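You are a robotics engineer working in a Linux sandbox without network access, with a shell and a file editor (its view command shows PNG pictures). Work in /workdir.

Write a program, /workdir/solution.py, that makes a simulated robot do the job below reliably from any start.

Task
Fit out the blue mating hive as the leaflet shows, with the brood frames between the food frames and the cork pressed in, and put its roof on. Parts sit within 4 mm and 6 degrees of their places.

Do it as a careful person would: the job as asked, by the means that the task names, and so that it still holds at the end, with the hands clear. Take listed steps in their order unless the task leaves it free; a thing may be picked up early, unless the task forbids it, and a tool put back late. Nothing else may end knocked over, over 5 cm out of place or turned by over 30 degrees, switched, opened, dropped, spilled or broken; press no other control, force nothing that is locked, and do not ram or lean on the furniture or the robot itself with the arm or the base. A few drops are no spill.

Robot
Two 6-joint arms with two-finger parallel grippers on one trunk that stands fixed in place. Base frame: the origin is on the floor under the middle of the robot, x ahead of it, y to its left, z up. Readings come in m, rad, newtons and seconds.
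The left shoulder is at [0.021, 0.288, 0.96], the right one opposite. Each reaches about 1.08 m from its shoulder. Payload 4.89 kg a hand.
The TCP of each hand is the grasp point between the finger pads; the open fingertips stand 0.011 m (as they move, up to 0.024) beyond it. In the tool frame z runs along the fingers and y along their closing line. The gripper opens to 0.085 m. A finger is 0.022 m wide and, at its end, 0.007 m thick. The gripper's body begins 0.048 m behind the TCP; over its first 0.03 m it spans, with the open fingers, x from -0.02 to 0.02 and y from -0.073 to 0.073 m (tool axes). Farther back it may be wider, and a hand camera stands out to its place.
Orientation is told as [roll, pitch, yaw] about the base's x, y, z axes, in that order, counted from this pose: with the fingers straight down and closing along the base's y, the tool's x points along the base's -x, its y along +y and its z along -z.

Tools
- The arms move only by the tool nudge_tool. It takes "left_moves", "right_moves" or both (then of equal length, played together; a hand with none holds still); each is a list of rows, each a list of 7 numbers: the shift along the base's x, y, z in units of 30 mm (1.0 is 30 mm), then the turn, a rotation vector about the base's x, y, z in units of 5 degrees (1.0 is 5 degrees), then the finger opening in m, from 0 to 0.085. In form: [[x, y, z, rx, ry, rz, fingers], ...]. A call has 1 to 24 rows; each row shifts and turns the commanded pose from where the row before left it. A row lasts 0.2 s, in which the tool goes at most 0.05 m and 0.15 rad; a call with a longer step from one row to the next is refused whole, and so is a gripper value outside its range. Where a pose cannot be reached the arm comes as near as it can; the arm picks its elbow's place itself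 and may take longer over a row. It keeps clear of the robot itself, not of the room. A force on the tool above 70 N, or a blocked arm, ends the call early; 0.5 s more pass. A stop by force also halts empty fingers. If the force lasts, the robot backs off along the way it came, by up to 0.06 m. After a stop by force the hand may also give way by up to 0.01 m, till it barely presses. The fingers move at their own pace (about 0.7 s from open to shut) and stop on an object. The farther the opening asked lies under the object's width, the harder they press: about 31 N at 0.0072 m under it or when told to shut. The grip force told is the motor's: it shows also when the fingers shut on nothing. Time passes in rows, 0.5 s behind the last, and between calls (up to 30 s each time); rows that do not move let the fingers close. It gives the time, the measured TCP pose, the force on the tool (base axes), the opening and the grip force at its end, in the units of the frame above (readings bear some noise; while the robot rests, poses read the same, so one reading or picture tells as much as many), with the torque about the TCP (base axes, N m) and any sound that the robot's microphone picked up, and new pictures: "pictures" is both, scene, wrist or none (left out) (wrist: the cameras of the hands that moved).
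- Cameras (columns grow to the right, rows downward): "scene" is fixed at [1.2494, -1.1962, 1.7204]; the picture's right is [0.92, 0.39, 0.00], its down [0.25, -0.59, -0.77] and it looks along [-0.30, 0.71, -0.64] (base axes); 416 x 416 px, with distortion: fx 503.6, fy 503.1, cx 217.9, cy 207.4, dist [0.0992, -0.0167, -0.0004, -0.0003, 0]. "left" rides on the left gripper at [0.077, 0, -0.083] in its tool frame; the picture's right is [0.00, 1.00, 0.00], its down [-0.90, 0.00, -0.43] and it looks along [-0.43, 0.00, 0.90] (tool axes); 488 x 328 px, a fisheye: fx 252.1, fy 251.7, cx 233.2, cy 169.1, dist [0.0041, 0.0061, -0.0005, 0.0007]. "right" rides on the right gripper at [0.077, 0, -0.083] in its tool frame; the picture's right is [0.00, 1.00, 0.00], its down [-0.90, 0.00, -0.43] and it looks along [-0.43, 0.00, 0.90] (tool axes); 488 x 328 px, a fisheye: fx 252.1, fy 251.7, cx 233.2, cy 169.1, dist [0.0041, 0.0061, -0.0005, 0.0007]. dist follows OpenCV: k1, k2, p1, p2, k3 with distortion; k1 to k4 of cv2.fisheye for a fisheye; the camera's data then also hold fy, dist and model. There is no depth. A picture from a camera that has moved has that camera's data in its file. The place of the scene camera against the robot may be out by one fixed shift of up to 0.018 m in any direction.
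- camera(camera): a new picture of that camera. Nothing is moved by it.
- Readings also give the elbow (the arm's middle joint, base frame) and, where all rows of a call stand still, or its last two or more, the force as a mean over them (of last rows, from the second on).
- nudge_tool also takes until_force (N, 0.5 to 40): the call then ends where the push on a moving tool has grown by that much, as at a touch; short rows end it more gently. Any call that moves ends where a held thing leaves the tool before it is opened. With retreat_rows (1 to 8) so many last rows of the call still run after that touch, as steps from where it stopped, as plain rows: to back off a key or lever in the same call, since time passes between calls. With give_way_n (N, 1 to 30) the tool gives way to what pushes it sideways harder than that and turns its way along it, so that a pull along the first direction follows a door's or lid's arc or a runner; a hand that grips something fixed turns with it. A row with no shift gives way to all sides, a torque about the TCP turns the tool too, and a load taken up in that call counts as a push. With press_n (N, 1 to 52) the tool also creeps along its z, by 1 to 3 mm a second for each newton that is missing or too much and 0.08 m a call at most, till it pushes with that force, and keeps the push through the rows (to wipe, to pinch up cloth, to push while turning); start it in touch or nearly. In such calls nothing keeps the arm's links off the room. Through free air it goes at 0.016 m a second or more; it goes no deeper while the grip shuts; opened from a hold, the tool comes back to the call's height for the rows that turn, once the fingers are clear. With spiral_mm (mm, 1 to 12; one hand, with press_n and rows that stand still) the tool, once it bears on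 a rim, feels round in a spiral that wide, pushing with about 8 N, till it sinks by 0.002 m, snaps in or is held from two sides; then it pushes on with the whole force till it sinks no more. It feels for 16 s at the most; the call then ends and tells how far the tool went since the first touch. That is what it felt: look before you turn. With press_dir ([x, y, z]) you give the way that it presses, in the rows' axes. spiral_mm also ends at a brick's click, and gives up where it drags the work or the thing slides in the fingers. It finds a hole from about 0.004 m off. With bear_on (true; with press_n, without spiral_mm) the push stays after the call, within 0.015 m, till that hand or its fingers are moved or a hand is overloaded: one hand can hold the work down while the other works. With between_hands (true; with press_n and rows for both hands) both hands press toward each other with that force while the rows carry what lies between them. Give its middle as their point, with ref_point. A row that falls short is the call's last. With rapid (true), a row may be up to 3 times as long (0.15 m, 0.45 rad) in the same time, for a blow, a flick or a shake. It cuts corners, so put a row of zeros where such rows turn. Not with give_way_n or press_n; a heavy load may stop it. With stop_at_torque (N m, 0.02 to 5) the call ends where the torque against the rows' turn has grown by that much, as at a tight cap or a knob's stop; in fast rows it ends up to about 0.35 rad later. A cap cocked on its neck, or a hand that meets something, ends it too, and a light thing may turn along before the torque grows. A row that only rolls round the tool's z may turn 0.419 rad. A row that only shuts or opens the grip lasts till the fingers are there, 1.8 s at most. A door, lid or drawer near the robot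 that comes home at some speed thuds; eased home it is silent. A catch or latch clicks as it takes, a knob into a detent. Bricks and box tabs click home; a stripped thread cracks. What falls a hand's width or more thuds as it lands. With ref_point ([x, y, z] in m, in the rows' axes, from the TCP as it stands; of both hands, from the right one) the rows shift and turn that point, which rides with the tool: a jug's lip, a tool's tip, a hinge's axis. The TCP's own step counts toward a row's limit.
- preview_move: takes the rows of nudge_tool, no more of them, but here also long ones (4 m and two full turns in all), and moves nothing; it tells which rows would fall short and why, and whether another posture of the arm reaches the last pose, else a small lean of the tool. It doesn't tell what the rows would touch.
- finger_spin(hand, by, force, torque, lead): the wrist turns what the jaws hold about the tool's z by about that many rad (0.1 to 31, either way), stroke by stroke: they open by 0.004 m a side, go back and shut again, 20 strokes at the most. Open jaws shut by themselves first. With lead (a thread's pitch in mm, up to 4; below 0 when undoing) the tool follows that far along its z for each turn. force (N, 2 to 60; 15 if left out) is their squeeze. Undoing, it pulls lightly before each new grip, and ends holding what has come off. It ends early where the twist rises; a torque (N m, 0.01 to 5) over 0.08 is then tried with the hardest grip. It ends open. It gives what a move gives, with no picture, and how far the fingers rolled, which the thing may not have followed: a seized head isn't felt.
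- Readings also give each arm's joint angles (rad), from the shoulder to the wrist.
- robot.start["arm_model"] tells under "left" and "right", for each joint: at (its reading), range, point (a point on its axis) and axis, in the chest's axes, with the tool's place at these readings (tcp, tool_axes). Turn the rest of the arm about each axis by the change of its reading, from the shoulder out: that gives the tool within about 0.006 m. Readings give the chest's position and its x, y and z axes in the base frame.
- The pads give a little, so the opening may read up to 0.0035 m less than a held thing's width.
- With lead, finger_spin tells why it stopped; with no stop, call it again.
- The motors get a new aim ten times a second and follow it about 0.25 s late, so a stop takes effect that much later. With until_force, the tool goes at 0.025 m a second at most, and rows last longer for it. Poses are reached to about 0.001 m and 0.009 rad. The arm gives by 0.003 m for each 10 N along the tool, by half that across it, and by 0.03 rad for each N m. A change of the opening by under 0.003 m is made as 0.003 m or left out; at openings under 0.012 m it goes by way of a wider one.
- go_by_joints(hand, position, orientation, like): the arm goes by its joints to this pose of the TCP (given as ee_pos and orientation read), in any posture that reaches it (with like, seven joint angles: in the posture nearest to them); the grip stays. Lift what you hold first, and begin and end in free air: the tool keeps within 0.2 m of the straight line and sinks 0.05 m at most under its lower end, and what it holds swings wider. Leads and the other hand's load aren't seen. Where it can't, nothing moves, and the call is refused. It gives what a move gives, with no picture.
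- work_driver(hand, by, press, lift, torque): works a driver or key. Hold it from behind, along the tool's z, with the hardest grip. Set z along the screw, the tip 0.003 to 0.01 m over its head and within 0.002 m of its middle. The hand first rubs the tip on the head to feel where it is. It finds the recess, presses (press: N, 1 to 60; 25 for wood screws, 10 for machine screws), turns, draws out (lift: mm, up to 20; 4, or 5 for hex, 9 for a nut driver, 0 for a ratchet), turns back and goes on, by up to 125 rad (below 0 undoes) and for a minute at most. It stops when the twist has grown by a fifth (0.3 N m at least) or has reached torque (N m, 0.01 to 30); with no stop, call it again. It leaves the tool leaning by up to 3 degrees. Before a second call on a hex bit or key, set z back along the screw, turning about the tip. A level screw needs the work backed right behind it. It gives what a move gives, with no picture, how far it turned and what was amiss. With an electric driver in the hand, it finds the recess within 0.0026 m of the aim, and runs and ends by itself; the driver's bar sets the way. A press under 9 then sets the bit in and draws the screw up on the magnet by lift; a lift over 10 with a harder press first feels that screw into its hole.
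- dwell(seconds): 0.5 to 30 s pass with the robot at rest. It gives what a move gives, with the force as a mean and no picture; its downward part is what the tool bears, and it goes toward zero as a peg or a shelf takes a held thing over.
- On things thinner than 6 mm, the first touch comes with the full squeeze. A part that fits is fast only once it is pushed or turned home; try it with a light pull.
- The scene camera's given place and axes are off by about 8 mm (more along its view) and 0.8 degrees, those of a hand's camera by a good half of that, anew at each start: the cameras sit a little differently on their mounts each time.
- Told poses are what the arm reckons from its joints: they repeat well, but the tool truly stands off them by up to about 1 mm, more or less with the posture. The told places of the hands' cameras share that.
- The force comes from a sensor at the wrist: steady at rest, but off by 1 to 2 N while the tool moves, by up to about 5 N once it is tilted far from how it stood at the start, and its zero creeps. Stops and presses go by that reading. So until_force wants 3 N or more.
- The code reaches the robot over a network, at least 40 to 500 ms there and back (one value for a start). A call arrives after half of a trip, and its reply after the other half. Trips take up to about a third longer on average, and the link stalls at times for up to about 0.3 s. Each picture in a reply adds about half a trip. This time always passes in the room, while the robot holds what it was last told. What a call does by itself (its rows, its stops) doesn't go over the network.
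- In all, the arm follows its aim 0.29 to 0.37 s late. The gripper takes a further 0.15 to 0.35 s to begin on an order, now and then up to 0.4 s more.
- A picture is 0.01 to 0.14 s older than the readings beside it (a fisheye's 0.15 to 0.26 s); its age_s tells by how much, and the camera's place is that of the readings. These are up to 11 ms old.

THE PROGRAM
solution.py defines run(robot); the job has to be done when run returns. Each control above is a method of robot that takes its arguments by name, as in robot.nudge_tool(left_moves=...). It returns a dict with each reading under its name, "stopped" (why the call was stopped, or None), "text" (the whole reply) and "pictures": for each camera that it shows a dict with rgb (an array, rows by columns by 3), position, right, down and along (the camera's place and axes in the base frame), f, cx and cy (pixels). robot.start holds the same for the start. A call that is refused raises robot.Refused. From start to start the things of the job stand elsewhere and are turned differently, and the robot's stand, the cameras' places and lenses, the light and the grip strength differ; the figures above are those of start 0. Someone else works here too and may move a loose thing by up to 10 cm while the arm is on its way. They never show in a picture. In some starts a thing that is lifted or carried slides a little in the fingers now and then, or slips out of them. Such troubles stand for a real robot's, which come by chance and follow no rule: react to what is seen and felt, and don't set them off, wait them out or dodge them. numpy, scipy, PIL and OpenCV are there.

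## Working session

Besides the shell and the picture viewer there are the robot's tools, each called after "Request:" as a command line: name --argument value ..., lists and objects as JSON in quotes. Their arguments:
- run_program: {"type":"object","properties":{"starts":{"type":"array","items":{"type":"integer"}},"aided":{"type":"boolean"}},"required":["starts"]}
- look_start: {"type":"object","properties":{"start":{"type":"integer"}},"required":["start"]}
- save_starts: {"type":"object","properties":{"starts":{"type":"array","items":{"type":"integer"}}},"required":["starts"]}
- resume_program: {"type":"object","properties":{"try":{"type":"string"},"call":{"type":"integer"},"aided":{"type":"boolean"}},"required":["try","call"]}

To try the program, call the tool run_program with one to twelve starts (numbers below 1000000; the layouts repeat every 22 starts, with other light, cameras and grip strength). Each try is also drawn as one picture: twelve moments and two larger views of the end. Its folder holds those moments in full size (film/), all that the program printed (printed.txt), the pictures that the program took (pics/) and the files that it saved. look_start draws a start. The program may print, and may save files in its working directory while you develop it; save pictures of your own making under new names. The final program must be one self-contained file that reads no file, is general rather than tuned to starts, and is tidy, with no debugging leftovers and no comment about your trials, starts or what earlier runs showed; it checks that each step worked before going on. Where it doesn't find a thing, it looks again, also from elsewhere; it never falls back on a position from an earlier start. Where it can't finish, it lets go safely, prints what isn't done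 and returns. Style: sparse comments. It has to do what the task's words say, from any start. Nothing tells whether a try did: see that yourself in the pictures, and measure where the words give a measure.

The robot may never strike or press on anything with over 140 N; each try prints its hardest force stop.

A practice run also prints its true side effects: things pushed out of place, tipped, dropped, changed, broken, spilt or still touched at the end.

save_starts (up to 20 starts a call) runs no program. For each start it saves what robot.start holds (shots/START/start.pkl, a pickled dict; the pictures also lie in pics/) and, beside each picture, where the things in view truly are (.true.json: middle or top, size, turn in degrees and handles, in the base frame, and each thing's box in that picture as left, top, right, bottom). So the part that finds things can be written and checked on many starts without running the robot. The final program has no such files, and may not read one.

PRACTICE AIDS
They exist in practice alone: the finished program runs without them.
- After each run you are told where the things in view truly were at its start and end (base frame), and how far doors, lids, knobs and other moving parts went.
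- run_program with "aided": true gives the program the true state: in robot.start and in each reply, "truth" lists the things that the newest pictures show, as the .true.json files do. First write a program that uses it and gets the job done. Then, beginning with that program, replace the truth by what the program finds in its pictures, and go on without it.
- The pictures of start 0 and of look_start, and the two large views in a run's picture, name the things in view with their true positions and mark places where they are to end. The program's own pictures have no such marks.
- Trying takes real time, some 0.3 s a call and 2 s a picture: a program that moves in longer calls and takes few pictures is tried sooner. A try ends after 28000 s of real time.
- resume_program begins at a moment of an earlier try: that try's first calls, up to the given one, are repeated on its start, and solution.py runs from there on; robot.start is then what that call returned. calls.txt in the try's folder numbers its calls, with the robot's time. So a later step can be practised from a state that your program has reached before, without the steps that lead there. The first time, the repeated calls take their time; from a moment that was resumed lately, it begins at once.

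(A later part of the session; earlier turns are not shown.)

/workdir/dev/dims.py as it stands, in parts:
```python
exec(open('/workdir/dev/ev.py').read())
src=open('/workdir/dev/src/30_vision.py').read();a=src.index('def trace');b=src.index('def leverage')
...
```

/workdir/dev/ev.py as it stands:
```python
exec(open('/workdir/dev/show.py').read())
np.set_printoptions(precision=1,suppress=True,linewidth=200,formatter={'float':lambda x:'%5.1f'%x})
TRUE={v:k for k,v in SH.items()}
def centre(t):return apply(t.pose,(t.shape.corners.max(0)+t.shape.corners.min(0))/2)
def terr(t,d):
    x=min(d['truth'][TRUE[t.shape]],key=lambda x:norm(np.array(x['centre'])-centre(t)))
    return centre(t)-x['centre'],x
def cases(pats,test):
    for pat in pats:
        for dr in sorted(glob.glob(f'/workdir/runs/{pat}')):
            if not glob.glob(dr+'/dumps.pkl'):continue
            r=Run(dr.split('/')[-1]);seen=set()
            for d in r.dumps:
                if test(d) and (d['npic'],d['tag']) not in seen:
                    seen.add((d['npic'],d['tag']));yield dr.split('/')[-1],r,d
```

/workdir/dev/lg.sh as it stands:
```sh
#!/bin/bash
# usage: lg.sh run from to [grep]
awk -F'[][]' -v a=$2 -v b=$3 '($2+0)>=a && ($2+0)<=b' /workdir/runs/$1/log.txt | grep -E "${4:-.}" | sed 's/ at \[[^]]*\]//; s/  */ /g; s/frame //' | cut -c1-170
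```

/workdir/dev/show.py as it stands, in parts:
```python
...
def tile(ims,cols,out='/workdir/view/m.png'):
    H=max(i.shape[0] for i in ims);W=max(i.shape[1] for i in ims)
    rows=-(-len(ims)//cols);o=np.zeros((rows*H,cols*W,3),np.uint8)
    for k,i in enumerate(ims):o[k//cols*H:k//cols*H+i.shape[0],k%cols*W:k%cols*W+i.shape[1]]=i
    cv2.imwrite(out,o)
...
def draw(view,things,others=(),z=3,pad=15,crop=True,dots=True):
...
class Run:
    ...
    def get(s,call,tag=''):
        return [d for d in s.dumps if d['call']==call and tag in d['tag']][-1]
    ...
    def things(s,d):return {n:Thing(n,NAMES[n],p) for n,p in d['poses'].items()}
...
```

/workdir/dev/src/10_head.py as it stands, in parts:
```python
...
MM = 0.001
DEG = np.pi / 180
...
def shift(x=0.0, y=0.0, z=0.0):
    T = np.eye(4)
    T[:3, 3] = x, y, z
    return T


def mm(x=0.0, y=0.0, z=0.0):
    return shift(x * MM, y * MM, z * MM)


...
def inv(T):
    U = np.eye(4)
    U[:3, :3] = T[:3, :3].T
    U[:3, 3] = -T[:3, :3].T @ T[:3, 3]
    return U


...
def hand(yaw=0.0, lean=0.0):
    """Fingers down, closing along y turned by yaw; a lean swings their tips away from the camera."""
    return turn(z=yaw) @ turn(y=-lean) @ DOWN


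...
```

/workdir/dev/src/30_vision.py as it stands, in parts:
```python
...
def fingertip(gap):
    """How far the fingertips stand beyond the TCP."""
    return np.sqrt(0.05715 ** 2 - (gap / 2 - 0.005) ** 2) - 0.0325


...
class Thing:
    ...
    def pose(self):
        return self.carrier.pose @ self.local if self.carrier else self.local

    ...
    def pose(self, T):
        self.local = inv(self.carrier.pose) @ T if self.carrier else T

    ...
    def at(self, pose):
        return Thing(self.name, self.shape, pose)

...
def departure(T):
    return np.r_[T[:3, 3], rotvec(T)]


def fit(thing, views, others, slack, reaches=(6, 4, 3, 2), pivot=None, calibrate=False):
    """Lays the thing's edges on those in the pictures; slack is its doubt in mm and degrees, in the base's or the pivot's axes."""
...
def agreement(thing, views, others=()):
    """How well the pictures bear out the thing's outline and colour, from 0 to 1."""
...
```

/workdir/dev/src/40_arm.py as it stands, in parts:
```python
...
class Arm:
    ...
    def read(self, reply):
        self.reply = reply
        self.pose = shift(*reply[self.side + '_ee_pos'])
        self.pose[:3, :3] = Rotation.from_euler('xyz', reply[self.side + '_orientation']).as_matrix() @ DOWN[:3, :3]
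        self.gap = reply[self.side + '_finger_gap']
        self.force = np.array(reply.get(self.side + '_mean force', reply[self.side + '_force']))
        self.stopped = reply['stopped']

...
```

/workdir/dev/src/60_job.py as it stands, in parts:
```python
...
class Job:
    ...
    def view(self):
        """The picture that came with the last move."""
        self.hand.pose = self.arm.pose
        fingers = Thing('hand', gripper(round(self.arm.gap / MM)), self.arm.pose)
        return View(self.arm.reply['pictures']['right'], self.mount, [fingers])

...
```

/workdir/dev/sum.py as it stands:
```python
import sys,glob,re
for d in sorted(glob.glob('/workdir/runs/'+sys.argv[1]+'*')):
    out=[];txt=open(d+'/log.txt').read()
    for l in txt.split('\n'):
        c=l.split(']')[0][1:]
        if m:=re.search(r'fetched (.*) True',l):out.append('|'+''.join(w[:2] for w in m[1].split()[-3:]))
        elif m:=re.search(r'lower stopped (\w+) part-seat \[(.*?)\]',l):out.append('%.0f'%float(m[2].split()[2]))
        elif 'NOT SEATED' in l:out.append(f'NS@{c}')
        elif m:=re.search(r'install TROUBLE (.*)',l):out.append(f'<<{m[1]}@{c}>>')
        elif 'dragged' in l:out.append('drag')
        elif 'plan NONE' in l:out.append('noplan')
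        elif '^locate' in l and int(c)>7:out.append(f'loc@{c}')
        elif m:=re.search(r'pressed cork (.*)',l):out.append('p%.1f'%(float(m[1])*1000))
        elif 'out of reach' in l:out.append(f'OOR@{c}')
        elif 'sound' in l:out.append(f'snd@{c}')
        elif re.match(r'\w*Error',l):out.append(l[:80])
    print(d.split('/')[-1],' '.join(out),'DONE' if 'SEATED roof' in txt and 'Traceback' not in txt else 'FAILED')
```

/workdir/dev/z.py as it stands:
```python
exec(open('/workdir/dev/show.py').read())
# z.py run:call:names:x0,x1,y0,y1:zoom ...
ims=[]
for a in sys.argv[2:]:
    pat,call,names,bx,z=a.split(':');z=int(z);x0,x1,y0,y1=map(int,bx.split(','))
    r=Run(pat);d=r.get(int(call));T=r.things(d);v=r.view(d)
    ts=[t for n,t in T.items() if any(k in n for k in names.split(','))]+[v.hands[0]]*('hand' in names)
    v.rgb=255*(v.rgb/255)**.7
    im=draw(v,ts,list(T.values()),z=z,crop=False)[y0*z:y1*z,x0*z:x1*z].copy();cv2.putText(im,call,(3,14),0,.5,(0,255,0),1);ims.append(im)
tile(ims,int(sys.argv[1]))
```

```bash
cd /workdir; python3 dev/sum.py 020 | sed 's/OOR@   raise.*//' | cut -c1-420; dev/lg.sh 020_start7 92 135 | grep -v "match hive" | cut -c1-150 | head -40
```

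```text
020_start0 |ensl 24 |fe 0 |feli 9 8 4 6 8 4 4 4 7 1 |quex 4 6 -0 |fibrfr 0 |sebrfr 5 -0 |fifofr 1 |sefofr 4 1 |inco 1 |quceho 18 18 18 18 19 19 18 1 |co 1 p12.2 noplan drag |ro 0 DONE
020_start1 |ensl 24 |fe 0 |feli 0 |quex 4 7 -1 |fibrfr 21 20 21 20 21 -1 NS@132 <<the first brood frame does not sit right@132>> |fibrfr 5 6 6 5 5 7 6 5 6 5 <<the first brood frame does not go in@188>> 35 loc@194 loc@197 loc@198 loc@200 loc@202 loc@203 loc@204 loc@208 loc@216 <<the first brood frame could not be gripped@223>> FAILED
020_start17 |ensl 24 |fe 6 7 0 |feli 0 |quex -0 |fibrfr 6 0 |sebrfr 6 0 |fifofr 0 |sefofr 6 0 |inco 2 loc@183 loc@184 loc@185 loc@187 |quceho 1 |co 1 p12.2 |ro -1 DONE
020_start2 |ensl 24 |fe 5 6 -1 |feli 1 |quex 0 |fibrfr 31 6 6 0 |sebrfr 6 7 1 |fifofr -0 |sefofr 6 6 7 1 |inco 0 |quceho 1 |co 1 p11.9 |ro 0 DONE
020_start20 |ensl 24 |fe -0 |feli -1 |quex 4 5 -0 |fibrfr 1 |sebrfr 0 |fifofr 5 4 5 1 |sefofr 5 1 |inco -1 |quceho 1 |co 2 p12.1 |ro -0 DONE
020_start4 |ensl 24 |fe -0 |feli 8 2 |quex -0 |fibrfr 5 0 |sebrfr 0 |fifofr 0 |sefofr 6 1 |inco 1 |quceho 12 0 |co 2 p12.1 noplan drag |ro 0 DONE
020_start5 |ensl 24 |fe 0 loc@46 noplan <<no grip reaches the feeder lid@46>> noplan <<no grip reaches the feeder lid@47>> noplan <<no grip reaches the feeder lid@48>> FAILED
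020_start7 |ensl 24 |fe -1 |feli -2 |quex -0 <<it slipped out of the fingers@89>> <<the first brood frame could not be gripped@119>> loc@127 <<it slipped out of the fingers@133>> FAILED
[92] match first brood True score 0.20 yaw -39.7 tilt 0.3 | err [-2. -1. 29.1] dyaw 5.3 truetilt 0
[92] plan first brood w 30 grasp yaw 0 lean 0 tip [ 0. 0. 11.] seat yaw 0 0.1s
[93] match first brood True score 0.19 yaw -36.5 tilt 0.6 | err [-2. 1. 27.1] dyaw 8.5 truetilt 0
[93] match first brood True score 0.21 yaw -36.3 tilt 1.7 | err [-2. 1.4 26.9] dyaw 8.7 truetilt 0
[99] match first brood True score 0.18 yaw -33.1 tilt 2.1 | err [ 0.7 3.5 28. ] dyaw 11.9 truetilt 0
[99] plan first brood w 30 grasp yaw 0 lean 0 tip [ 0. 0. 11.] seat yaw 0 0.1s
[100] match first brood True score 0.16 yaw -34.3 tilt 2.6 | err [ 1.5 3.4 26.1] dyaw 10.7 truetilt 0
[100] match first brood True score 0.17 yaw -33.5 tilt 3.0 | err [ 1.7 3.3 25.5] dyaw 11.5 truetilt 0
[106] match first brood True score 0.20 yaw -32.3 tilt 3.4 | err [ 2.3 2.5 25.5] dyaw 12.7 truetilt 0
[106] plan first brood w 30 grasp yaw 0 lean 0 tip [ 0. 0. 11.] seat yaw 0 0.0s
[107] match first brood True score 0.16 yaw -33.5 tilt 4.1 | err [ 2. 2.5 24.9] dyaw 11.5 truetilt 0
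[107] match first brood True score 0.17 yaw -32.9 tilt 5.0 | err [ 1.6 3. 25. ] dyaw 12.1 truetilt 0
[113] match first brood True score 0.19 yaw -31.4 tilt 5.1 | err [ 2.3 3.4 25.1] dyaw 13.6 truetilt 0
[113] plan first brood w 30 grasp yaw 0 lean 0 tip [ 0. 0. 11.] seat yaw 0 0.1s
[114] match first brood True score 0.15 yaw -31.7 tilt 5.7 | err [ 0.5 2.3 25.3] dyaw 13.3 truetilt 0
[114] match first brood True score 0.17 yaw -31.7 tilt 6.1 | err [ 0.6 2.8 25.8] dyaw 13.3 truetilt 0
[119] fetch TROUBLE the first brood could not be gripped
[119] install TROUBLE the first brood could not be gripped
[119] put back
[120] match first brood True score 0.19 yaw -31.4 tilt 6.4 | err [ 1.3 4.8 26.8] dyaw 13.6 truetilt 0
[120] plan first brood w 30 grasp yaw 0 lean 0 tip [ 0. 0. 11.] seat yaw 0 0.1s
[121] match first brood True score 0.16 yaw -32.0 tilt 4.9 | err [ 1. 4.2 27.9] dyaw 13.0 truetilt 0
[121] match first brood True score 0.16 yaw -31.2 tilt 0.0 | err [ 1.2 5.1 26.7] dyaw 13.8 truetilt 0
[127] match first brood False score 0.12 yaw -31.2 tilt 0.0 | err [ 1.2 5.1 26.7] dyaw 13.8 truetilt 0
[127] match first brood True score 0.39 yaw -45.2 tilt 0.5 | err [ 1.1 -0.5 0.5] dyaw -0.2 truetilt 0
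[127] ^locate 0.1s
[127] plan first brood w 30 grasp yaw 0 lean 0 tip [ 0. 0. 11.] seat yaw 0 0.1s
[128] match first brood True score 0.49 yaw -45.2 tilt 0.5 | err [ 1.6 -0.5 -1.2] dyaw -0.2 truetilt 0
[128] match first brood True score 0.43 yaw -45.2 tilt 0.5 | err [ 1.6 -0.5 -1.2] dyaw -0.2 truetilt 0
[133] ! stopped in row 3 (right hand): the held thing left the tool; [-0.3 -0.2 -1.1] [651.8 56.7 902.1] []
[133] fetch TROUBLE it slipped out of the fingers
[133] install TROUBLE it slipped out of the fingers
[135] put back
[135] Traceback (most recent call last):
[135] cpu 27.317932613
```

```bash
cd /workdir; dev/lg.sh 020_start1 88 134 | grep -v "match hive" | cut -c1-150 | head -40;  dev/lg.sh 020_start7 80 91 | cut -c1-170
```

```text
[88] match first brood True score 0.40 yaw -44.5 tilt 1.2 | err [-1.6 3.1 -1.5] dyaw 0.5 truetilt 0
[88] plan first brood w 30 grasp yaw 180 lean 0 tip [-0. 0. 11.] seat yaw 0 0.1s
[89] match first brood True score 0.44 yaw -44.8 tilt 1.0 | err [-1.3 2.8 -1.2] dyaw 0.2 truetilt 0
[89] match first brood True score 0.42 yaw -44.7 tilt 1.2 | err [-1.6 2.9 -1.6] dyaw 0.3 truetilt 0
[94] fetched first brood True gap 30.0
[96] hold score 0.53 gap 30.0 slip [-1.9 2.6 -6.2] [ 1.5 -0.9 -0.4] yaw 146.7 tilt 1.8 | err [ 2. -3.6 -7.3] dyaw -0.3 truetilt 1
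[99] hold score 0.49 gap 30.0 slip [-1.9 2.5 -6.4] [ 1.7 -1.1 -0.5] yaw 147.2 tilt 0.4 | err [ 1.6 -4. -8.2] dyaw 0.2 truetilt 1
[101] lower stopped True part-seat [ 0.1 -0.2 21. ] force [0. 0. 0.5]
[103] hold score 0.46 gap 30.0 slip [-2.3 2.2 -6.4] [ 1.9 -1.2 -0.5] yaw 147.2 tilt 0.5 | err [ 2.5 -3.7 -7.6] dyaw -0.8 truetilt 1
[108] lower stopped True part-seat [ 0.8 1. 20.1] force [-0.4 -0.2 0.1]
[110] hold score 0.46 gap 30.0 slip [-2. 2.3 -6.5] [ 1.8 -1.2 -0.5] yaw 147.2 tilt 0.5 | err [ 2.4 -3.6 -7.4] dyaw -0.8 truetilt 2
[114] lower stopped True part-seat [-0. -1.6 21.1] force [-0.8 -0.3 0.5]
[116] hold score 0.44 gap 30.0 slip [-2.1 2.5 -6.2] [ 1.7 -1.3 -0.5] yaw 146.6 tilt 0.3 | err [ 1.4 -4.1 -7.5] dyaw -0.4 truetilt 1
[118] lower stopped True part-seat [ 0.9 0.2 20.5] force [-0.5 -0.3 0.7]
[120] hold score 0.46 gap 30.0 slip [-2. 2.5 -6.3] [ 1.7 -1.2 -0.4] yaw 147.1 tilt 0.5 | err [ 1.4 -4. -7.9] dyaw 0.1 truetilt 1
[122] lower stopped True part-seat [-0.7 -0.1 21.1] force [-0.3 0.2 1.3]
[124] hold score 0.46 gap 30.0 slip [-2.1 2.3 -6.5] [ 1.7 -1.3 -0.4] yaw 146.6 tilt 0.1 | err [ 1.7 -3.6 -7.6] dyaw -0.4 truetilt 1
[127] lower stopped True part-seat [ 0.4 2.7 -0.8] force [0.5 0.2 0.9]
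[130] match first brood True score 0.47 yaw 147.8 tilt 1.6 | err [ 6.2 -2.7 -0.2] dyaw 0.8 truetilt 20
[131] match first brood True score 0.38 yaw 147.7 tilt 1.4 | err [ 8.1 -3.6 -0.2] dyaw 0.7 truetilt 23
[132] match first brood True score 0.34 yaw 147.8 tilt 1.5 | err [ 6.3 -2.8 -0.6] dyaw 0.8 truetilt 21
[132] NOT SEATED first brood 9.4 [5. 0.1 5.7]
[132] install TROUBLE the first brood does not sit right
[132] put back
[133] match first brood True score 0.21 yaw 147.9 tilt 1.9 | err [-2.7 1.2 -0.3] dyaw 0.9 truetilt 5
[133] plan first brood w 30 grasp yaw 180 lean 0 tip [-0. 0. 11.] seat yaw 0 0.0s
[134] match first brood True score 0.46 yaw 147.7 tilt 4.5 | err [ 6.7 -2.1 0.3] dyaw 0.7 truetilt 23
[134] match first brood True score 0.34 yaw 147.8 tilt 4.8 | err [ 6.8 -2.1 -0.3] dyaw 0.8 truetilt 23
[82] match hive True score 0.60 yaw 81.8 tilt 0.1 | err [ 0.6 -0.1 -0.3] dyaw -0.2 truetilt 0
[82] match queen excluder True score 0.49 yaw 81.8 tilt 0.2 | err [0.3 0.3 0.3] dyaw -0.2 truetilt 0
[82] SEATED queen excluder 0.7 [ 0. -0.7 -0. ]
[83] match first brood True score 0.32 yaw -45.3 tilt 0.6 | err [ 1.7 -0.2 -0.5] dyaw 0.7 truetilt 0
[83] plan first brood w 30 grasp yaw 0 lean 0 tip [ 0. 0. 11.] seat yaw 0 0.1s
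[84] match first brood True score 0.49 yaw -45.5 tilt 0.6 | err [ 2. -0.6 -1.1] dyaw 0.5 truetilt 0
[84] match first brood True score 0.42 yaw -45.4 tilt 0.8 | err [ 2. -0.6 -1. ] dyaw 0.6 truetilt 0
[89] ! stopped in row 3 (right hand): the held thing left the tool; [-0.5 -0.3 -0.7] [650.7 55.9 903.4] []
[89] fetch TROUBLE it slipped out of the fingers
[89] install TROUBLE it slipped out of the fingers
[91] put back
```

```bash
cd /workdir; python3 dev/z.py 2 020_start1:88:first\ brood:120,360,60,260:3 020_start1:89:first\ brood:120,360,90,290:3 020_start1:96:first\ brood:120,360,128,328:3 020_start1:99:first\ brood:120,360,128,328:3
```

```text
(no output)
```

View /workdir/view/m.png

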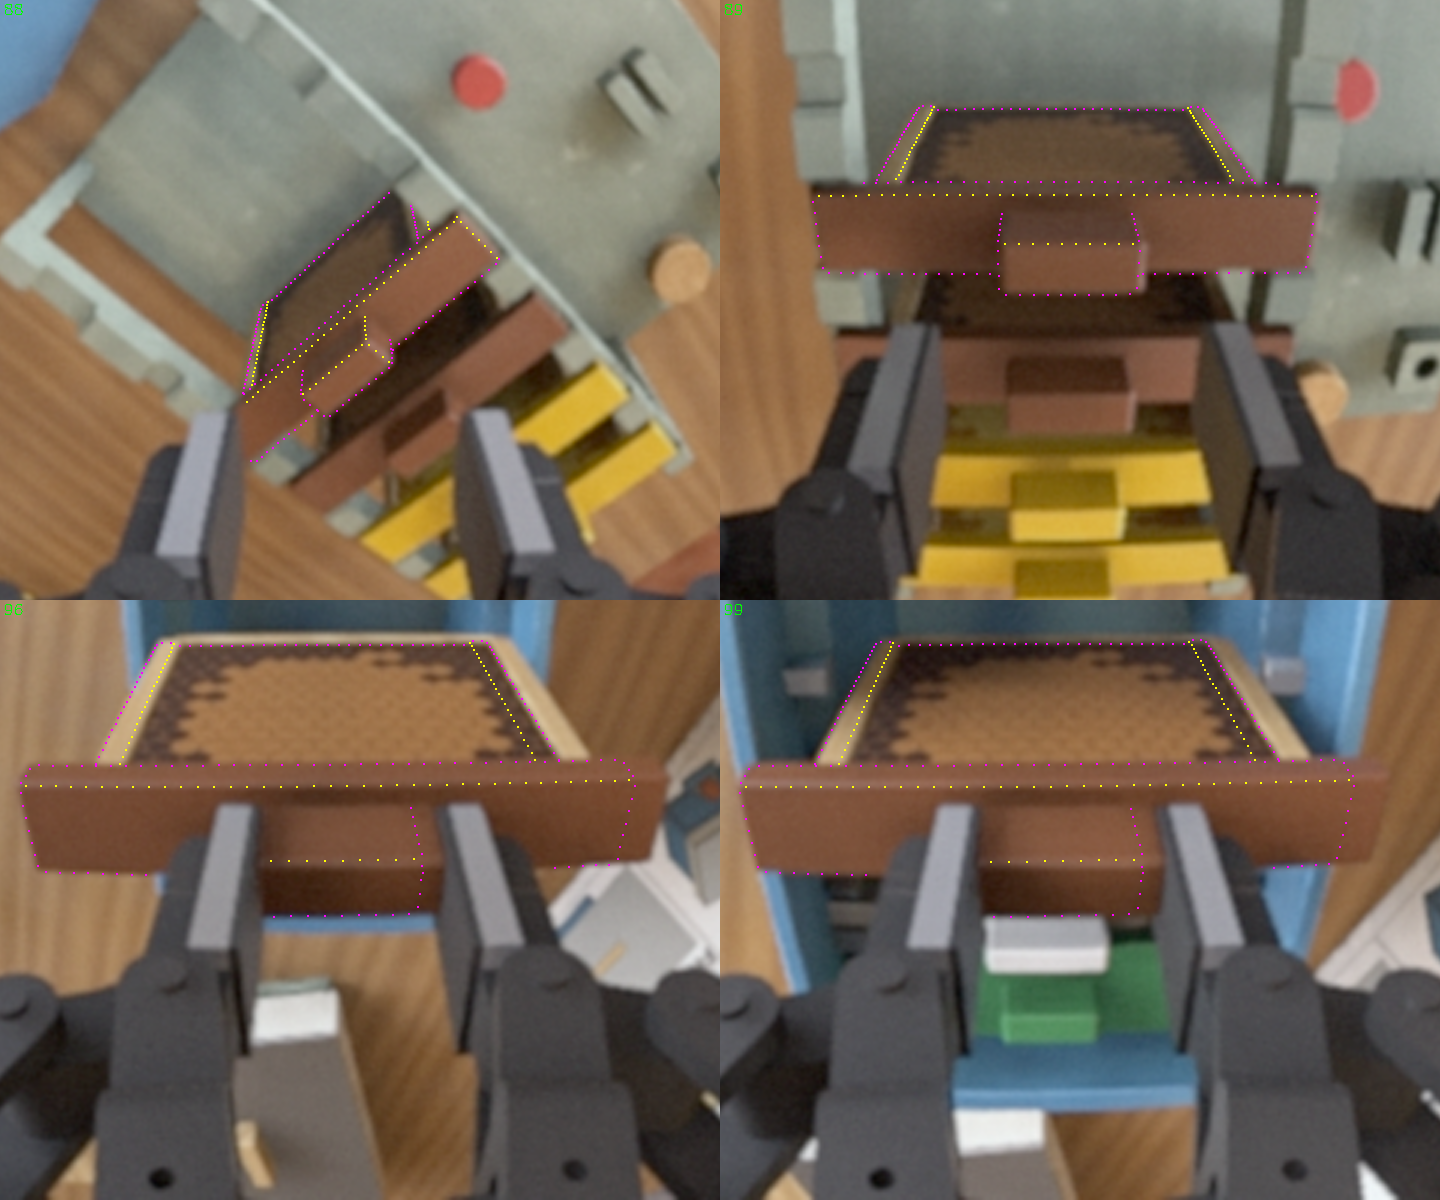

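```bash
cd /workdir; grep -h "^\[[0-9]*\] mount" runs/020*/log.txt | cut -c1-190; cat > dev/pickerr.py <<'EOF'
exec(open('/workdir/dev/ev.py').read())
import collections
S=collections.defaultdict(list)
for pat in sys.argv[1:]:
  for dr in sorted(glob.glob(f'/workdir/runs/{pat}')):
    r=Run(dr.split('/')[-1]);prev=None;out=[]
    for d in r.dumps:
        if d['held'] and prev and not prev['held'] and prev['tag']=='match '+d['held']:
            t=r.things(prev)[d['held']];e,x=terr(t,prev);e=prev['tool'][:3,:3].T@e*1000
            S[d['held'].replace('first ','').replace('second ','')].append(e);out.append('%s(%.1f %.1f %.1f)'%(d['held'].split()[-1][:2],*e))
        prev=d
    if len(sys.argv)==2:print(dr[-11:],*out)
for k,v in S.items():print(k,len(v),'mean',np.mean(v,0),'sd',np.std(v,0),'max',np.abs(v).max(0))
EOF
python3 dev/pickerr.py '020*' | head -8;  python3 dev/pickerr.py '020*' '018*'
```

```text
[5] mount [ 4.6 -0.4  0.9  0.4  0.4  0. ] at [ 867 -254  809] yaw 108.7 tilt 0.1 | err [ 0.2 -3.   0. ] dyaw -0.3 truetilt 0
[5] mount [-3.3  3.1 -2.6  0.2  0.8  0.1] at [ 849 -186  809] yaw 146.9 tilt 0.0 | err [-1.6  2.3 -0.1] dyaw -0.1 truetilt 0
[5] mount [ 2.8  0.9 -2.6 -0.4  0.1 -0.4] at [ 745 -303  809] yaw 32.1 tilt 0.1 | err [-1.6 -0.1 -0.1] dyaw 0.1 truetilt 0
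[5] mount [-2.   5.   4.2 -0.4  0.3  0. ] at [ 841 -267  809] yaw -163.4 tilt 0.1 | err [ 0.5  0.8 -0. ] dyaw 0.6 truetilt 0
[6] mount [ 0.4 -3.9 -4.4 -0.6  0.2 -0.3] at [ 809 -406  809] yaw 27.7 tilt 0.0 | err [-1.4  0.4 -0. ] dyaw 0.7 truetilt 0
[5] mount [ 1.5 -0.6 -5.5 -0.1  0.2 -0.6] at [ 835 -275  809] yaw 17.1 tilt 0.1 | err [-0.3  1.5 -0. ] dyaw 0.1 truetilt 0
[6] mount [ 2.1 -0.3 -3.4 -0.6  0.5  0.2] at [ 768 -356  809] yaw 64.2 tilt 0.1 | err [ 0.  -0.3 -0.1] dyaw 0.2 truetilt 0
[5] mount [ 0.6  2.9  0.8 -0.3  0.4  0. ] at [ 858 -160  809] yaw 81.7 tilt 0.1 | err [ 1.4 -0.2 -0. ] dyaw -0.3 truetilt 0
/020_start0 sl(0.8 -1.3 1.3) fe(-1.1 1.6 0.6) li(-1.9 -2.1 -1.8) ex(2.2 1.6 -1.3) fr(1.2 0.5 1.1) fr(-1.7 0.2 0.5) fr(2.3 1.4 -1.3) fr(-2.1 -0.3 1.5) co(3.5 2.4 -0.9) ho(1.0 -1.4 1.1) co(1.7 -1.4 0.7) ro(3.3 2.5 -0.0)
/020_start1 sl(-1.0 2.4 -0.0) fe(0.9 -2.2 1.2) li(-2.2 -1.8 -0.3) ex(-2.2 -0.6 -1.1) fr(-3.1 -1.0 1.6) fr(-6.8 1.8 0.2)
020_start17 sl(0.5 0.2 0.6) fe(0.5 1.2 -0.4) li(1.1 -1.0 -1.2) ex(-0.9 1.0 -0.4) fr(0.7 -1.1 1.5) fr(1.3 -0.7 -0.2) fr(-1.8 -0.2 1.3) fr(0.6 -1.4 1.5) co(1.1 -1.2 -0.2) ho(-0.9 -1.3 -0.6) co(1.4 1.2 -0.1) ro(-2.0 0.6 -1.3)
/020_start2 sl(-1.8 -0.2 -0.4) fe(0.6 -0.2 0.6) li(0.3 0.6 -0.3) ex(0.3 -1.2 -0.5) fr(-1.6 -2.0 0.9) fr(0.4 2.3 -0.0) fr(-1.1 2.4 1.5) fr(-0.4 1.7 2.1) co(1.1 1.8 -0.2) ho(-0.1 0.2 -1.3) co(-0.9 0.1 -0.2) ro(-0.5 -0.4 0.8)
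020_start20 sl(0.3 1.0 -0.3) fe(-0.2 1.3 0.7) li(-1.0 0.9 -0.1) ex(-0.7 0.4 -0.7) fr(-0.0 -0.5 1.2) fr(1.2 0.5 0.2) fr(-1.8 0.2 1.0) fr(0.6 0.4 1.2) co(1.3 -0.6 -0.1) ho(1.3 0.7 0.1) co(0.6 1.2 -0.1) ro(-0.2 -0.8 -0.3)
/020_start4 sl(-1.2 1.4 -0.1) fe(-0.8 0.8 -0.3) li(0.3 -0.7 -0.5) ex(-0.5 -0.8 -0.5) fr(0.9 1.1 1.5) fr(1.0 2.1 -0.1) fr(-0.5 -0.9 0.3) fr(-0.1 1.3 1.3) co(1.2 1.3 -0.6) ho(-2.3 1.3 5.5) co(-0.4 0.8 -0.1) ro(-1.2 -0.9 -0.5)
/020_start5 sl(-1.1 -0.9 -0.8) fe(-1.2 -0.3 -0.1)
/020_start7 sl(-1.8 -1.2 0.2) fe(-1.6 -1.1 0.5) li(-0.1 -0.8 1.1) ex(1.3 -0.8 -1.0)
entrance slide 15 mean [ -0.4   0.1  -0.0] sd [  0.9   1.2   0.6] max [  1.8   2.4   1.5]
feeder 15 mean [ -0.3   0.1   0.4] sd [  0.9   1.2   0.5] max [  1.6   2.2   1.4]
feeder lid 13 mean [ -0.4  -0.2  -0.5] sd [  1.2   1.1   0.7] max [  2.2   2.1   1.8]
queen excluder 13 mean [  0.0   0.0  -0.9] sd [  1.4   1.1   0.5] max [  2.6   2.2   2.2]
brood frame 24 mean [ -0.4   0.2   0.8] sd [  2.0   1.2   0.7] max [  6.8   2.3   2.3]
food frame 22 mean [ -0.4   0.2   0.8] sd [  1.3   1.0   1.1] max [  2.5   2.4   2.7]
inner cover 11 mean [  1.4   0.5  -0.3] sd [  1.2   1.3   0.4] max [  3.5   2.4   0.9]
queen cell holder 9 mean [ -0.1  -0.2   0.9] sd [  1.1   1.0   1.9] max [  2.3   1.4   5.5]
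cork 9 mean [  0.4  -0.2   0.1] sd [  0.9   1.0   0.3] max [  1.7   1.4   0.7]
roof 5 mean [ -0.1   0.2  -0.3] sd [  1.8   1.3   0.7] max [  3.3   2.5   1.3]
```

```bash
cd /workdir; cat > /tmp/t.py <<'EOF'
exec(open('/workdir/dev/ev.py').read())
r=Run('020_start1');d=r.get(96,'hold');v=r.view(d);T=r.things(d);part=T[d['held']];others=[t for t in T.values() if t is not part]
grasp=mm(0,0,17)@hand(np.pi,0)@shift(z=0.006-fingertip(.03))
nominal=d['tool']@inv(grasp);pivot=grasp@shift(z=fingertip(.03)-.005)
ims=[]
for x,z in itertools.product((-3,0,3),(-4,0,4)):
    f=fit(part.at(nominal@pivot@mm(x,0,z)@inv(pivot)),[v],others,(1.5,1,1.2,1,.8,.7),pivot=pivot)
    e=departure(inv(nominal@pivot)@f.pose@pivot)
    print(x,z,e[:3]/MM,e[3:]/DEG,round(agreement(f,[v],others),2),terr(f,d)[0]*1000)
    if x==0 and z==0:ims+=[draw(v,[part.at(nominal)],others,z=3,crop=False)[128*3:290*3,120*3:360*3],draw(v,[f],others,z=3,crop=False)[128*3:290*3,120*3:360*3]]
tile(ims,2)
EOF
python3 /tmp/t.py
```

```text
-3 -4 [ -1.8   1.0  -2.7] [ -0.3  -0.2  -0.6] 0.24 [  4.9  -0.1   1.6]
-3 0 [ -3.7   1.4   0.5] [ -0.3   0.2  -0.6] 0.27 [  6.3  -0.7  -1.6]
-3 4 [ -0.7  -1.3   4.0] [  0.8   0.6   0.0] 0.45 [  1.8  -1.8  -5.1]
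0 -4 [ -0.4   0.1  -3.6] [  0.7   1.9   0.7] 0.25 [  1.6   0.2   2.6]
0 0 [  2.1   0.6  -1.3] [  0.0   0.1  -0.5] 0.4 [  1.0   1.6   0.2]
0 4 [ -0.4  -1.2   3.7] [  0.8   0.4   0.1] 0.46 [  1.7  -1.7  -4.7]
3 -4 [  3.0   0.5  -2.8] [ -0.2  -0.2  -0.5] 0.38 [  0.5   2.0   1.8]
3 0 [  1.9   0.7  -1.0] [  0.4   2.1  -0.2] 0.54 [ -0.1   2.0  -0.0]
3 4 [  1.5   0.8  -0.3] [  0.4   2.2  -0.2] 0.52 [  0.2   2.0  -0.8]
```

View /workdir/view/m.png

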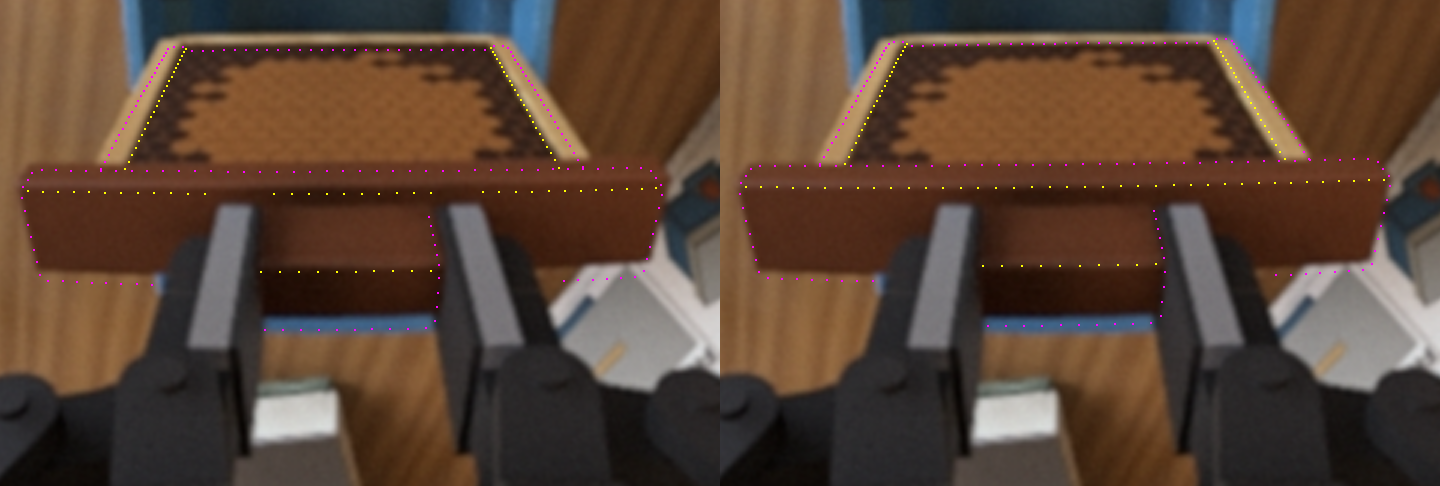

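```bash
cd /workdir; grep -n "fetched feeder lid\|fetched queen cell\|SEATED feeder lid\|SEATED queen cell" runs/020_start0/log.txt | cut -c1-60; dev/lg.sh 020_start0 44 104 "lid|lower|feeder" | sed 's/ truetilt/ tt/; s/ True score//; s/force.*//' | awk 'NR<14 || NR>30' | cut -c1-140; dev/lg.sh 020_start0 222 280 "hold s|lower|cover" | sed 's/ truetilt/ tt/; s/ True score//; s/force.*//' | awk 'NR<9 || NR>22' | cut -c1-140
```

```text
59:[50] fetched feeder lid True gap 26.1
105:[100] SEATED feeder lid 0.4 [-0.1  0.2  0. ]
199:[235] fetched queen cell holder True gap 19.7
228:[278] SEATED queen cell holder 0.3 [ 0.3 -0.1 -0. ]
[45] match feeder lid 0.63 yaw 157.5 tilt 16.7 | err [ 1.5 -2.9 0.2] dyaw -0.5 tt 14
[45] match feeder lid 0.55 yaw 157.6 tilt 16.6 | err [ 1.1 -3. 1.1] dyaw -0.4 tt 14
[50] fetched feeder lid True gap 26.1
[51] match feeder 0.41 yaw 108.6 tilt 0.0 | err [ 0.2 -2. 0.1] dyaw -0.4 tt 0
[54] match feeder 0.42 yaw 108.7 tilt 0.0 | err [ 0.2 -2.3 0.2] dyaw -0.3 tt 0
[56] lower stopped True part-seat [-0.6 -0.8 8.6] 
[58] match feeder 0.45 yaw 108.7 tilt 0.1 | err [ 0.4 -2.2 0.3] dyaw -0.3 tt 0
[60] lower stopped True part-seat [ 1.4 -1.3 8.1] 
[62] match feeder 0.43 yaw 108.7 tilt 0.0 | err [ 0.6 -2.5 0.1] dyaw -0.3 tt 0
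[64] lower stopped True part-seat [-0.3 -0.2 4.4] 
[66] match feeder 0.46 yaw 108.7 tilt 0.0 | err [ 0.4 -2.6 0.2] dyaw -0.3 tt 0
[68] lower stopped True part-seat [0.9 1.2 6.1] 
[70] match feeder 0.42 yaw 108.7 tilt 0.0 | err [ 0.3 -2.5 0.2] dyaw -0.3 tt 0
[222] hold score 0.44 gap 13.9 slip [-2.8 0.5 -0.9] [-0.7 0.4 0. ] yaw 108.7 tilt 0.3 | err [ 0.2 -2.9 -0.7] dyaw -0.3 tt 1
[224] lower stopped True part-seat [-0.1 -0.1 1.2] 
[227] match inner cover 0.51 yaw 108.3 tilt 0.4 | err [ 1.5 -1.6 1.2] dyaw 0.3 tt 0
[227] SEATED inner cover 0.8 [ 0.1 -0.7 0. ]
[236] hold score 0.59 gap 19.7 slip [ 0.1 1.1 -0.7] [ 2.9 -4.7 0. ] yaw 108.4 tilt 5.6 | err [-0.7 -2.2 -1. ] dyaw -81.6 tt 0
[236] match inner cover 0.51 yaw 108.3 tilt 0.1 | err [ 0.5 -2.7 0.6] dyaw 0.3 tt 0
[239] hold score 0.63 gap 19.7 slip [ 0.8 1.6 -0.7] [ 5.8 -10.1 -0. ] yaw 108.4 tilt 6.0 | err [-1.5 -1.5 -1.1] dyaw -81.6 tt 5
[239] match inner cover 0.49 yaw 108.3 tilt 0.1 | err [ 0.1 -2.6 0.5] dyaw 0.3 tt 0
[263] match inner cover 0.49 yaw 108.3 tilt 0.1 | err [ 0.4 -2.3 0.4] dyaw 0.3 tt 0
[265] lower stopped True part-seat [ 0.1 2.7 18.8] 
[267] hold score 0.67 gap 19.7 slip [ 0.7 1.6 -0.7] [ 4.9 -10.4 -0.1] yaw 108.3 tilt 0.5 | err [-1.4 -1.1 -0.7] dyaw -82.7 tt 11
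[267] match inner cover 0.51 yaw 108.3 tilt 0.1 | err [ 0. -2.7 0.5] dyaw 0.3 tt 0
[271] lower stopped True part-seat [-0.4 -2. 18.4] 
[273] hold score 0.65 gap 19.7 slip [ 0.7 1.7 -0.6] [ 4.7 -10.4 -0.1] yaw 108.2 tilt 0.1 | err [-0.9 -1.1 -1.3] dyaw -82.8 tt 11
[273] match inner cover 0.48 yaw 108.3 tilt 0.1 | err [-0.1 -2.6 0.3] dyaw 0.3 tt 0
[275] lower stopped True part-seat [2.7 0.3 1. ] 
[278] match inner cover 0.53 yaw 108.2 tilt 0.1 | err [ 0.3 -3. 0.6] dyaw 0.2 tt 0
```

```bash
cd /workdir; dev/lg.sh 020_start0 44 100 "hold s|plan" | sed 's/ truetilt/ tt/; s/ True score//; s/force.*//' | cut -c1-140;  python3 dev/z.py 3 020_start0:54:lid:130,350,110,300:2 020_start0:62:lid:130,350,110,300:2 020_start0:239:holder:190,300,165,260:4 020_start4:$(grep "fetched queen cell" runs/020_start4/log.txt | sed 's/\[\([0-9]*\)\].*/\1/' | awk '{print $1+1}'):holder:190,300,165,260:4 020_start0:222:cover:0,488,0,328:1
```

```text
[51] hold score 0.51 gap 26.1 slip [-0.3 1.2 -0.4] [-0.7 0.6 -0.3] yaw 108.6 tilt 1.3 | err [-0.4 -2.5 1.9] dyaw 0.6 tt 3
[54] hold score 0.44 gap 26.1 slip [-0.1 1.1 0.5] [-1. 1.3 -0.4] yaw 108.5 tilt 0.8 | err [-0.8 -2. 2.7] dyaw 0.5 tt 3
[58] hold score 0.45 gap 26.1 slip [-0.2 1. 0.3] [-1.1 1.7 -0.3] yaw 108.6 tilt 0.3 | err [-0.9 -1.9 1.9] dyaw 0.6 tt 2
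[62] hold score 0.48 gap 26.1 slip [ 0.3 1.1 -0.2] [-1. 7.1 -0.3] yaw 108.8 tilt 5.6 | err [-0.3 -1. 2.1] dyaw 0.8 tt 2
[66] hold score 0.41 gap 26.1 slip [0.4 0.9 0.2] [-1.3 6.3 -0. ] yaw 109.0 tilt 1.1 | err [-0.7 -1.9 1.7] dyaw 1.0 tt 5
[70] hold score 0.44 gap 26.1 slip [ 0.1 1.1 -0.3] [-1. 5.6 0.2] yaw 108.8 tilt 0.9 | err [-0.7 -1.5 1.4] dyaw 0.8 tt 4
[74] hold score 0.49 gap 26.1 slip [-2.1 0.3 -2.6] [-1.5 5.8 0.2] yaw 108.7 tilt 0.9 | err [ 0.3 -3.3 -0.7] dyaw 0.7 tt 3
[78] hold score 0.41 gap 26.1 slip [-1.5 0.5 -2.1] [-1.4 6. 0.8] yaw 109.3 tilt 0.4 | err [ 0. -2.5 -0.6] dyaw 1.3 tt 3
[83] hold score 0.43 gap 26.1 slip [-1.3 0.4 -1.9] [-1.6 5.9 0.9] yaw 108.9 tilt 0.4 | err [ 0.2 -2. 0.4] dyaw 1.9 tt 4
[88] hold score 0.46 gap 26.1 slip [-1.1 0.8 -2.2] [-2.1 6. 1. ] yaw 108.4 tilt 0.3 | err [ 0.3 -2.7 -0.1] dyaw 1.4 tt 4
[95] hold score 0.47 gap 26.1 slip [-1.2 0.6 -2.2] [-2. 6. 1.1] yaw 108.5 tilt 0.2 | err [ 0.3 -2.2 -0.1] dyaw 1.5 tt 4
```

View /workdir/view/m.png

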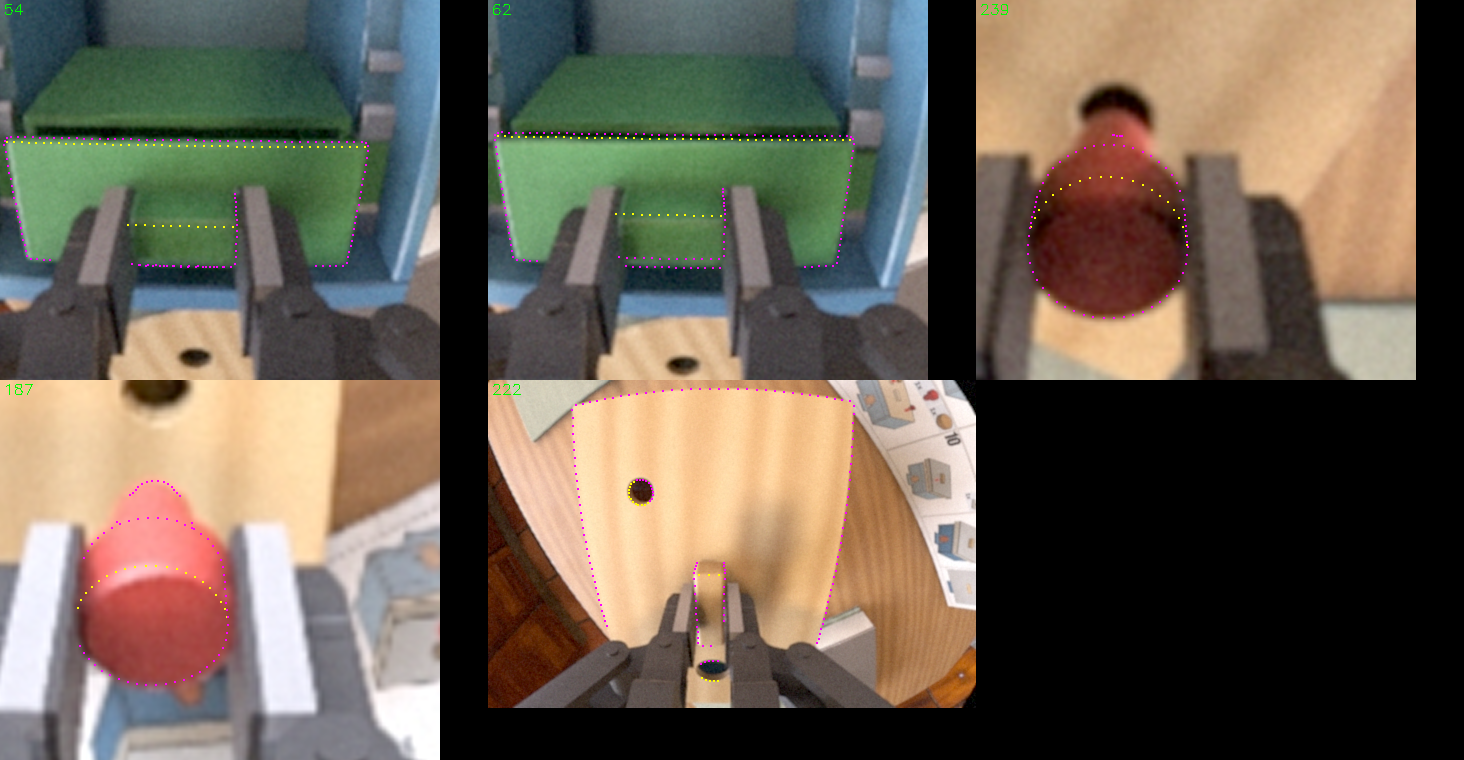

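```bash
cd /workdir; cat dev/t8.py dev/dims.py; cat > /tmp/t.py <<'EOF'
exec(open('/workdir/dev/ev.py').read())
ims=[]
for name,r,d in cases(['020_start[24]','020_start17'],lambda d:d['tag'] in('hold first food frame','hold second brood frame')):
    if any(k==(name,d['tag']) for k,_ in ims):continue
    T=r.things(d);v=r.view(d);v.rgb=255*(v.rgb/255)**.7
    ims.append(((name,d['tag']),draw(v,[T[d['held']]],list(T.values()),z=5,crop=False,dots=True)[130*5:245*5,110*5:255*5]))
tile([i for _,i in ims[:4]],2)
EOF
python3 /tmp/t.py
```

```text
exec(open('/workdir/dev/ev.py').read())
rng=np.random.default_rng(0)
for key in sys.argv[1].split(','):
  E=[]
  for name,r,d in cases(['01[45]*'],lambda d:d['tag'].startswith('hold') and key in d['held']):
    T=r.things(d);v=r.view(d);t=T[d['held']];O=[o for o in T.values() if o is not t]
    eh,_=terr(T['hive'],d);e,x=terr(t,d)
    if x['tilt']>3 or len(E)>45:continue
    start=shift(*(eh-e))@t.pose@nudge(rng.normal(size=6)*np.r_[1.2,.8,1.2,0,0,0]*MM)
    pv=mm(0,0,14)
    f=fit(t.at(start),[v],O,(2,1,2,1,2,.7),pivot=pv)
    e=(terr(f,d)[0]-eh)*1000@(d['tool']@DOWN)[:3,:3];E.append(e)
    if abs(e).max()>2.2 and len(sys.argv)>2:print(' ',name,d['call'],d['held'],e,'%.2f'%agreement(f,[v],O),'tilt %.1f'%(tilt_of(f.pose)/DEG),x['tilt'])
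  E=np.array(E);print(key,len(E),'mean',E.mean(0),'sd',E.std(0),'max',abs(E).max(0))
exec(open('/workdir/dev/ev.py').read())
src=open('/workdir/dev/src/30_vision.py').read();a=src.index('def trace');b=src.index('def leverage')
exec(src[a:b].replace('def trace','def trace2').replace('return Trace(place, strength, share, points, across / pixel, outline[:, 0])','t=Trace(place, strength, share, points, across / pixel, outline[:, 0]);return place,strength,leverage(t,thing.pose),E[keep]'))
def dims(shape,runs,maxd=.3,fixed=(),limit=150):
    items=[];done=set();SL=(3,3,.5,1,1,1)
    for name,r,d in cases(runs,lambda d:True):
        if (name,d['npic']) in done or len(items)>limit:continue
        done.add((name,d['npic']));T=r.things(d);v=None
        for n,t in T.items():
            if t.shape is not shape or norm(t.corners.mean(0)-(d['tool']@CAM)[:3,3])>maxd or TRUE[shape] not in d['truth']:continue
            e,x=terr(t,d)
            if norm(e)>.008 or x['tilt']>1:continue
            v=v or r.view(d);O=[o for o in T.values() if o is not t]
            t=t.at(shift(z=-e[2])@shift(*t.pose[:3,3])@turn(z=yaw_of(t.pose)))
            f=fit(t,[v],O,(3,3,.05,.1,.1,1));tr=trace2(v,f,O,3)
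            if tr and len(tr[0])>35 and agreement(f,[v],O)>.2:items.append(tr)
    keys={}
    def key(p,n):
        ax=int(np.argmax(abs(n)));c=p[ax]*1000
        if abs(n[ax])<.999 or shape.round and ax<2:return ('r',round(norm(p[:2])*1000) if shape.round else 0,1)
        return ('z',round(c,1),int(n[2])) if ax==2 else ('xy'[ax],round(abs(c) if sym[ax] else c,1),int(np.sign(c*n[ax])) if sym[ax] else int(n[ax]))
    sym=(True,shape is not HIVE)
    rows=[np.array([[keys.setdefault(key(e[:3],e[i:i+3]),len(keys)) for i in(6,9)] for e in E]) for _,_,_,E in items]
    K=len(keys);x=np.zeros(K);J=[]
    for (place,st,sl,E),ks in zip(items,rows):
        D=np.zeros((len(E),K))
        for c,i in enumerate((6,9)):np.add.at(D,(np.arange(len(E)),ks[:,c]),(sl[:,:3]*E[:,i:i+3]).sum(1)*MM)
        J.append(D)
    dl=[np.zeros(6) for _ in items];pri=np.diag((np.r_[SL]*np.repeat([MM,DEG],3))**-2)
    fx=np.array([1e4 if (k[0],k[1]) in fixed else .3 for k in keys])
    for width in np.geomspace(1.5,.7,8):
        H=np.diag(fx);g=np.zeros(K);keep=[]
        for (place,st,sl,E),D,d in zip(items,J,dl):
            w=st*np.exp(-.5*((place-(sl@d+D@x)[:,None])/width)**2);w/=(w.sum(1,keepdims=True)+.3)*(4*width)**2
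            W=w.sum(1);b=(w*place).sum(1);A=sl;Ai=np.linalg.inv(A.T*W@A+pri);B=A.T*W@D
            H+=D.T*W@D-B.T@Ai@B;g+=D.T@b-B.T@Ai@(A.T@b);keep.append((Ai,A.T@b,B))
        x=np.linalg.solve(H,g);dl=[Ai@(b-B@x) for Ai,b,B in keep]
    sd=np.sqrt(np.diag(np.linalg.inv(H)))
    print(TRUE[shape],len(items),'pics:',' '.join(f'{k[0]}{k[1]}{"+-"[k[2]<0]}>{k[1]+x[i]*k[2]:.1f}({sd[i]:.1f})' for k,i in sorted(keys.items()) if sd[i]<1.2))
if __name__=='__main__':
  for n in sys.argv[2].split(','):dims(globals()[n],sys.argv[1].split(','),maxd=.35 if n in('HIVE','ROOF','COVER') else .25)
```

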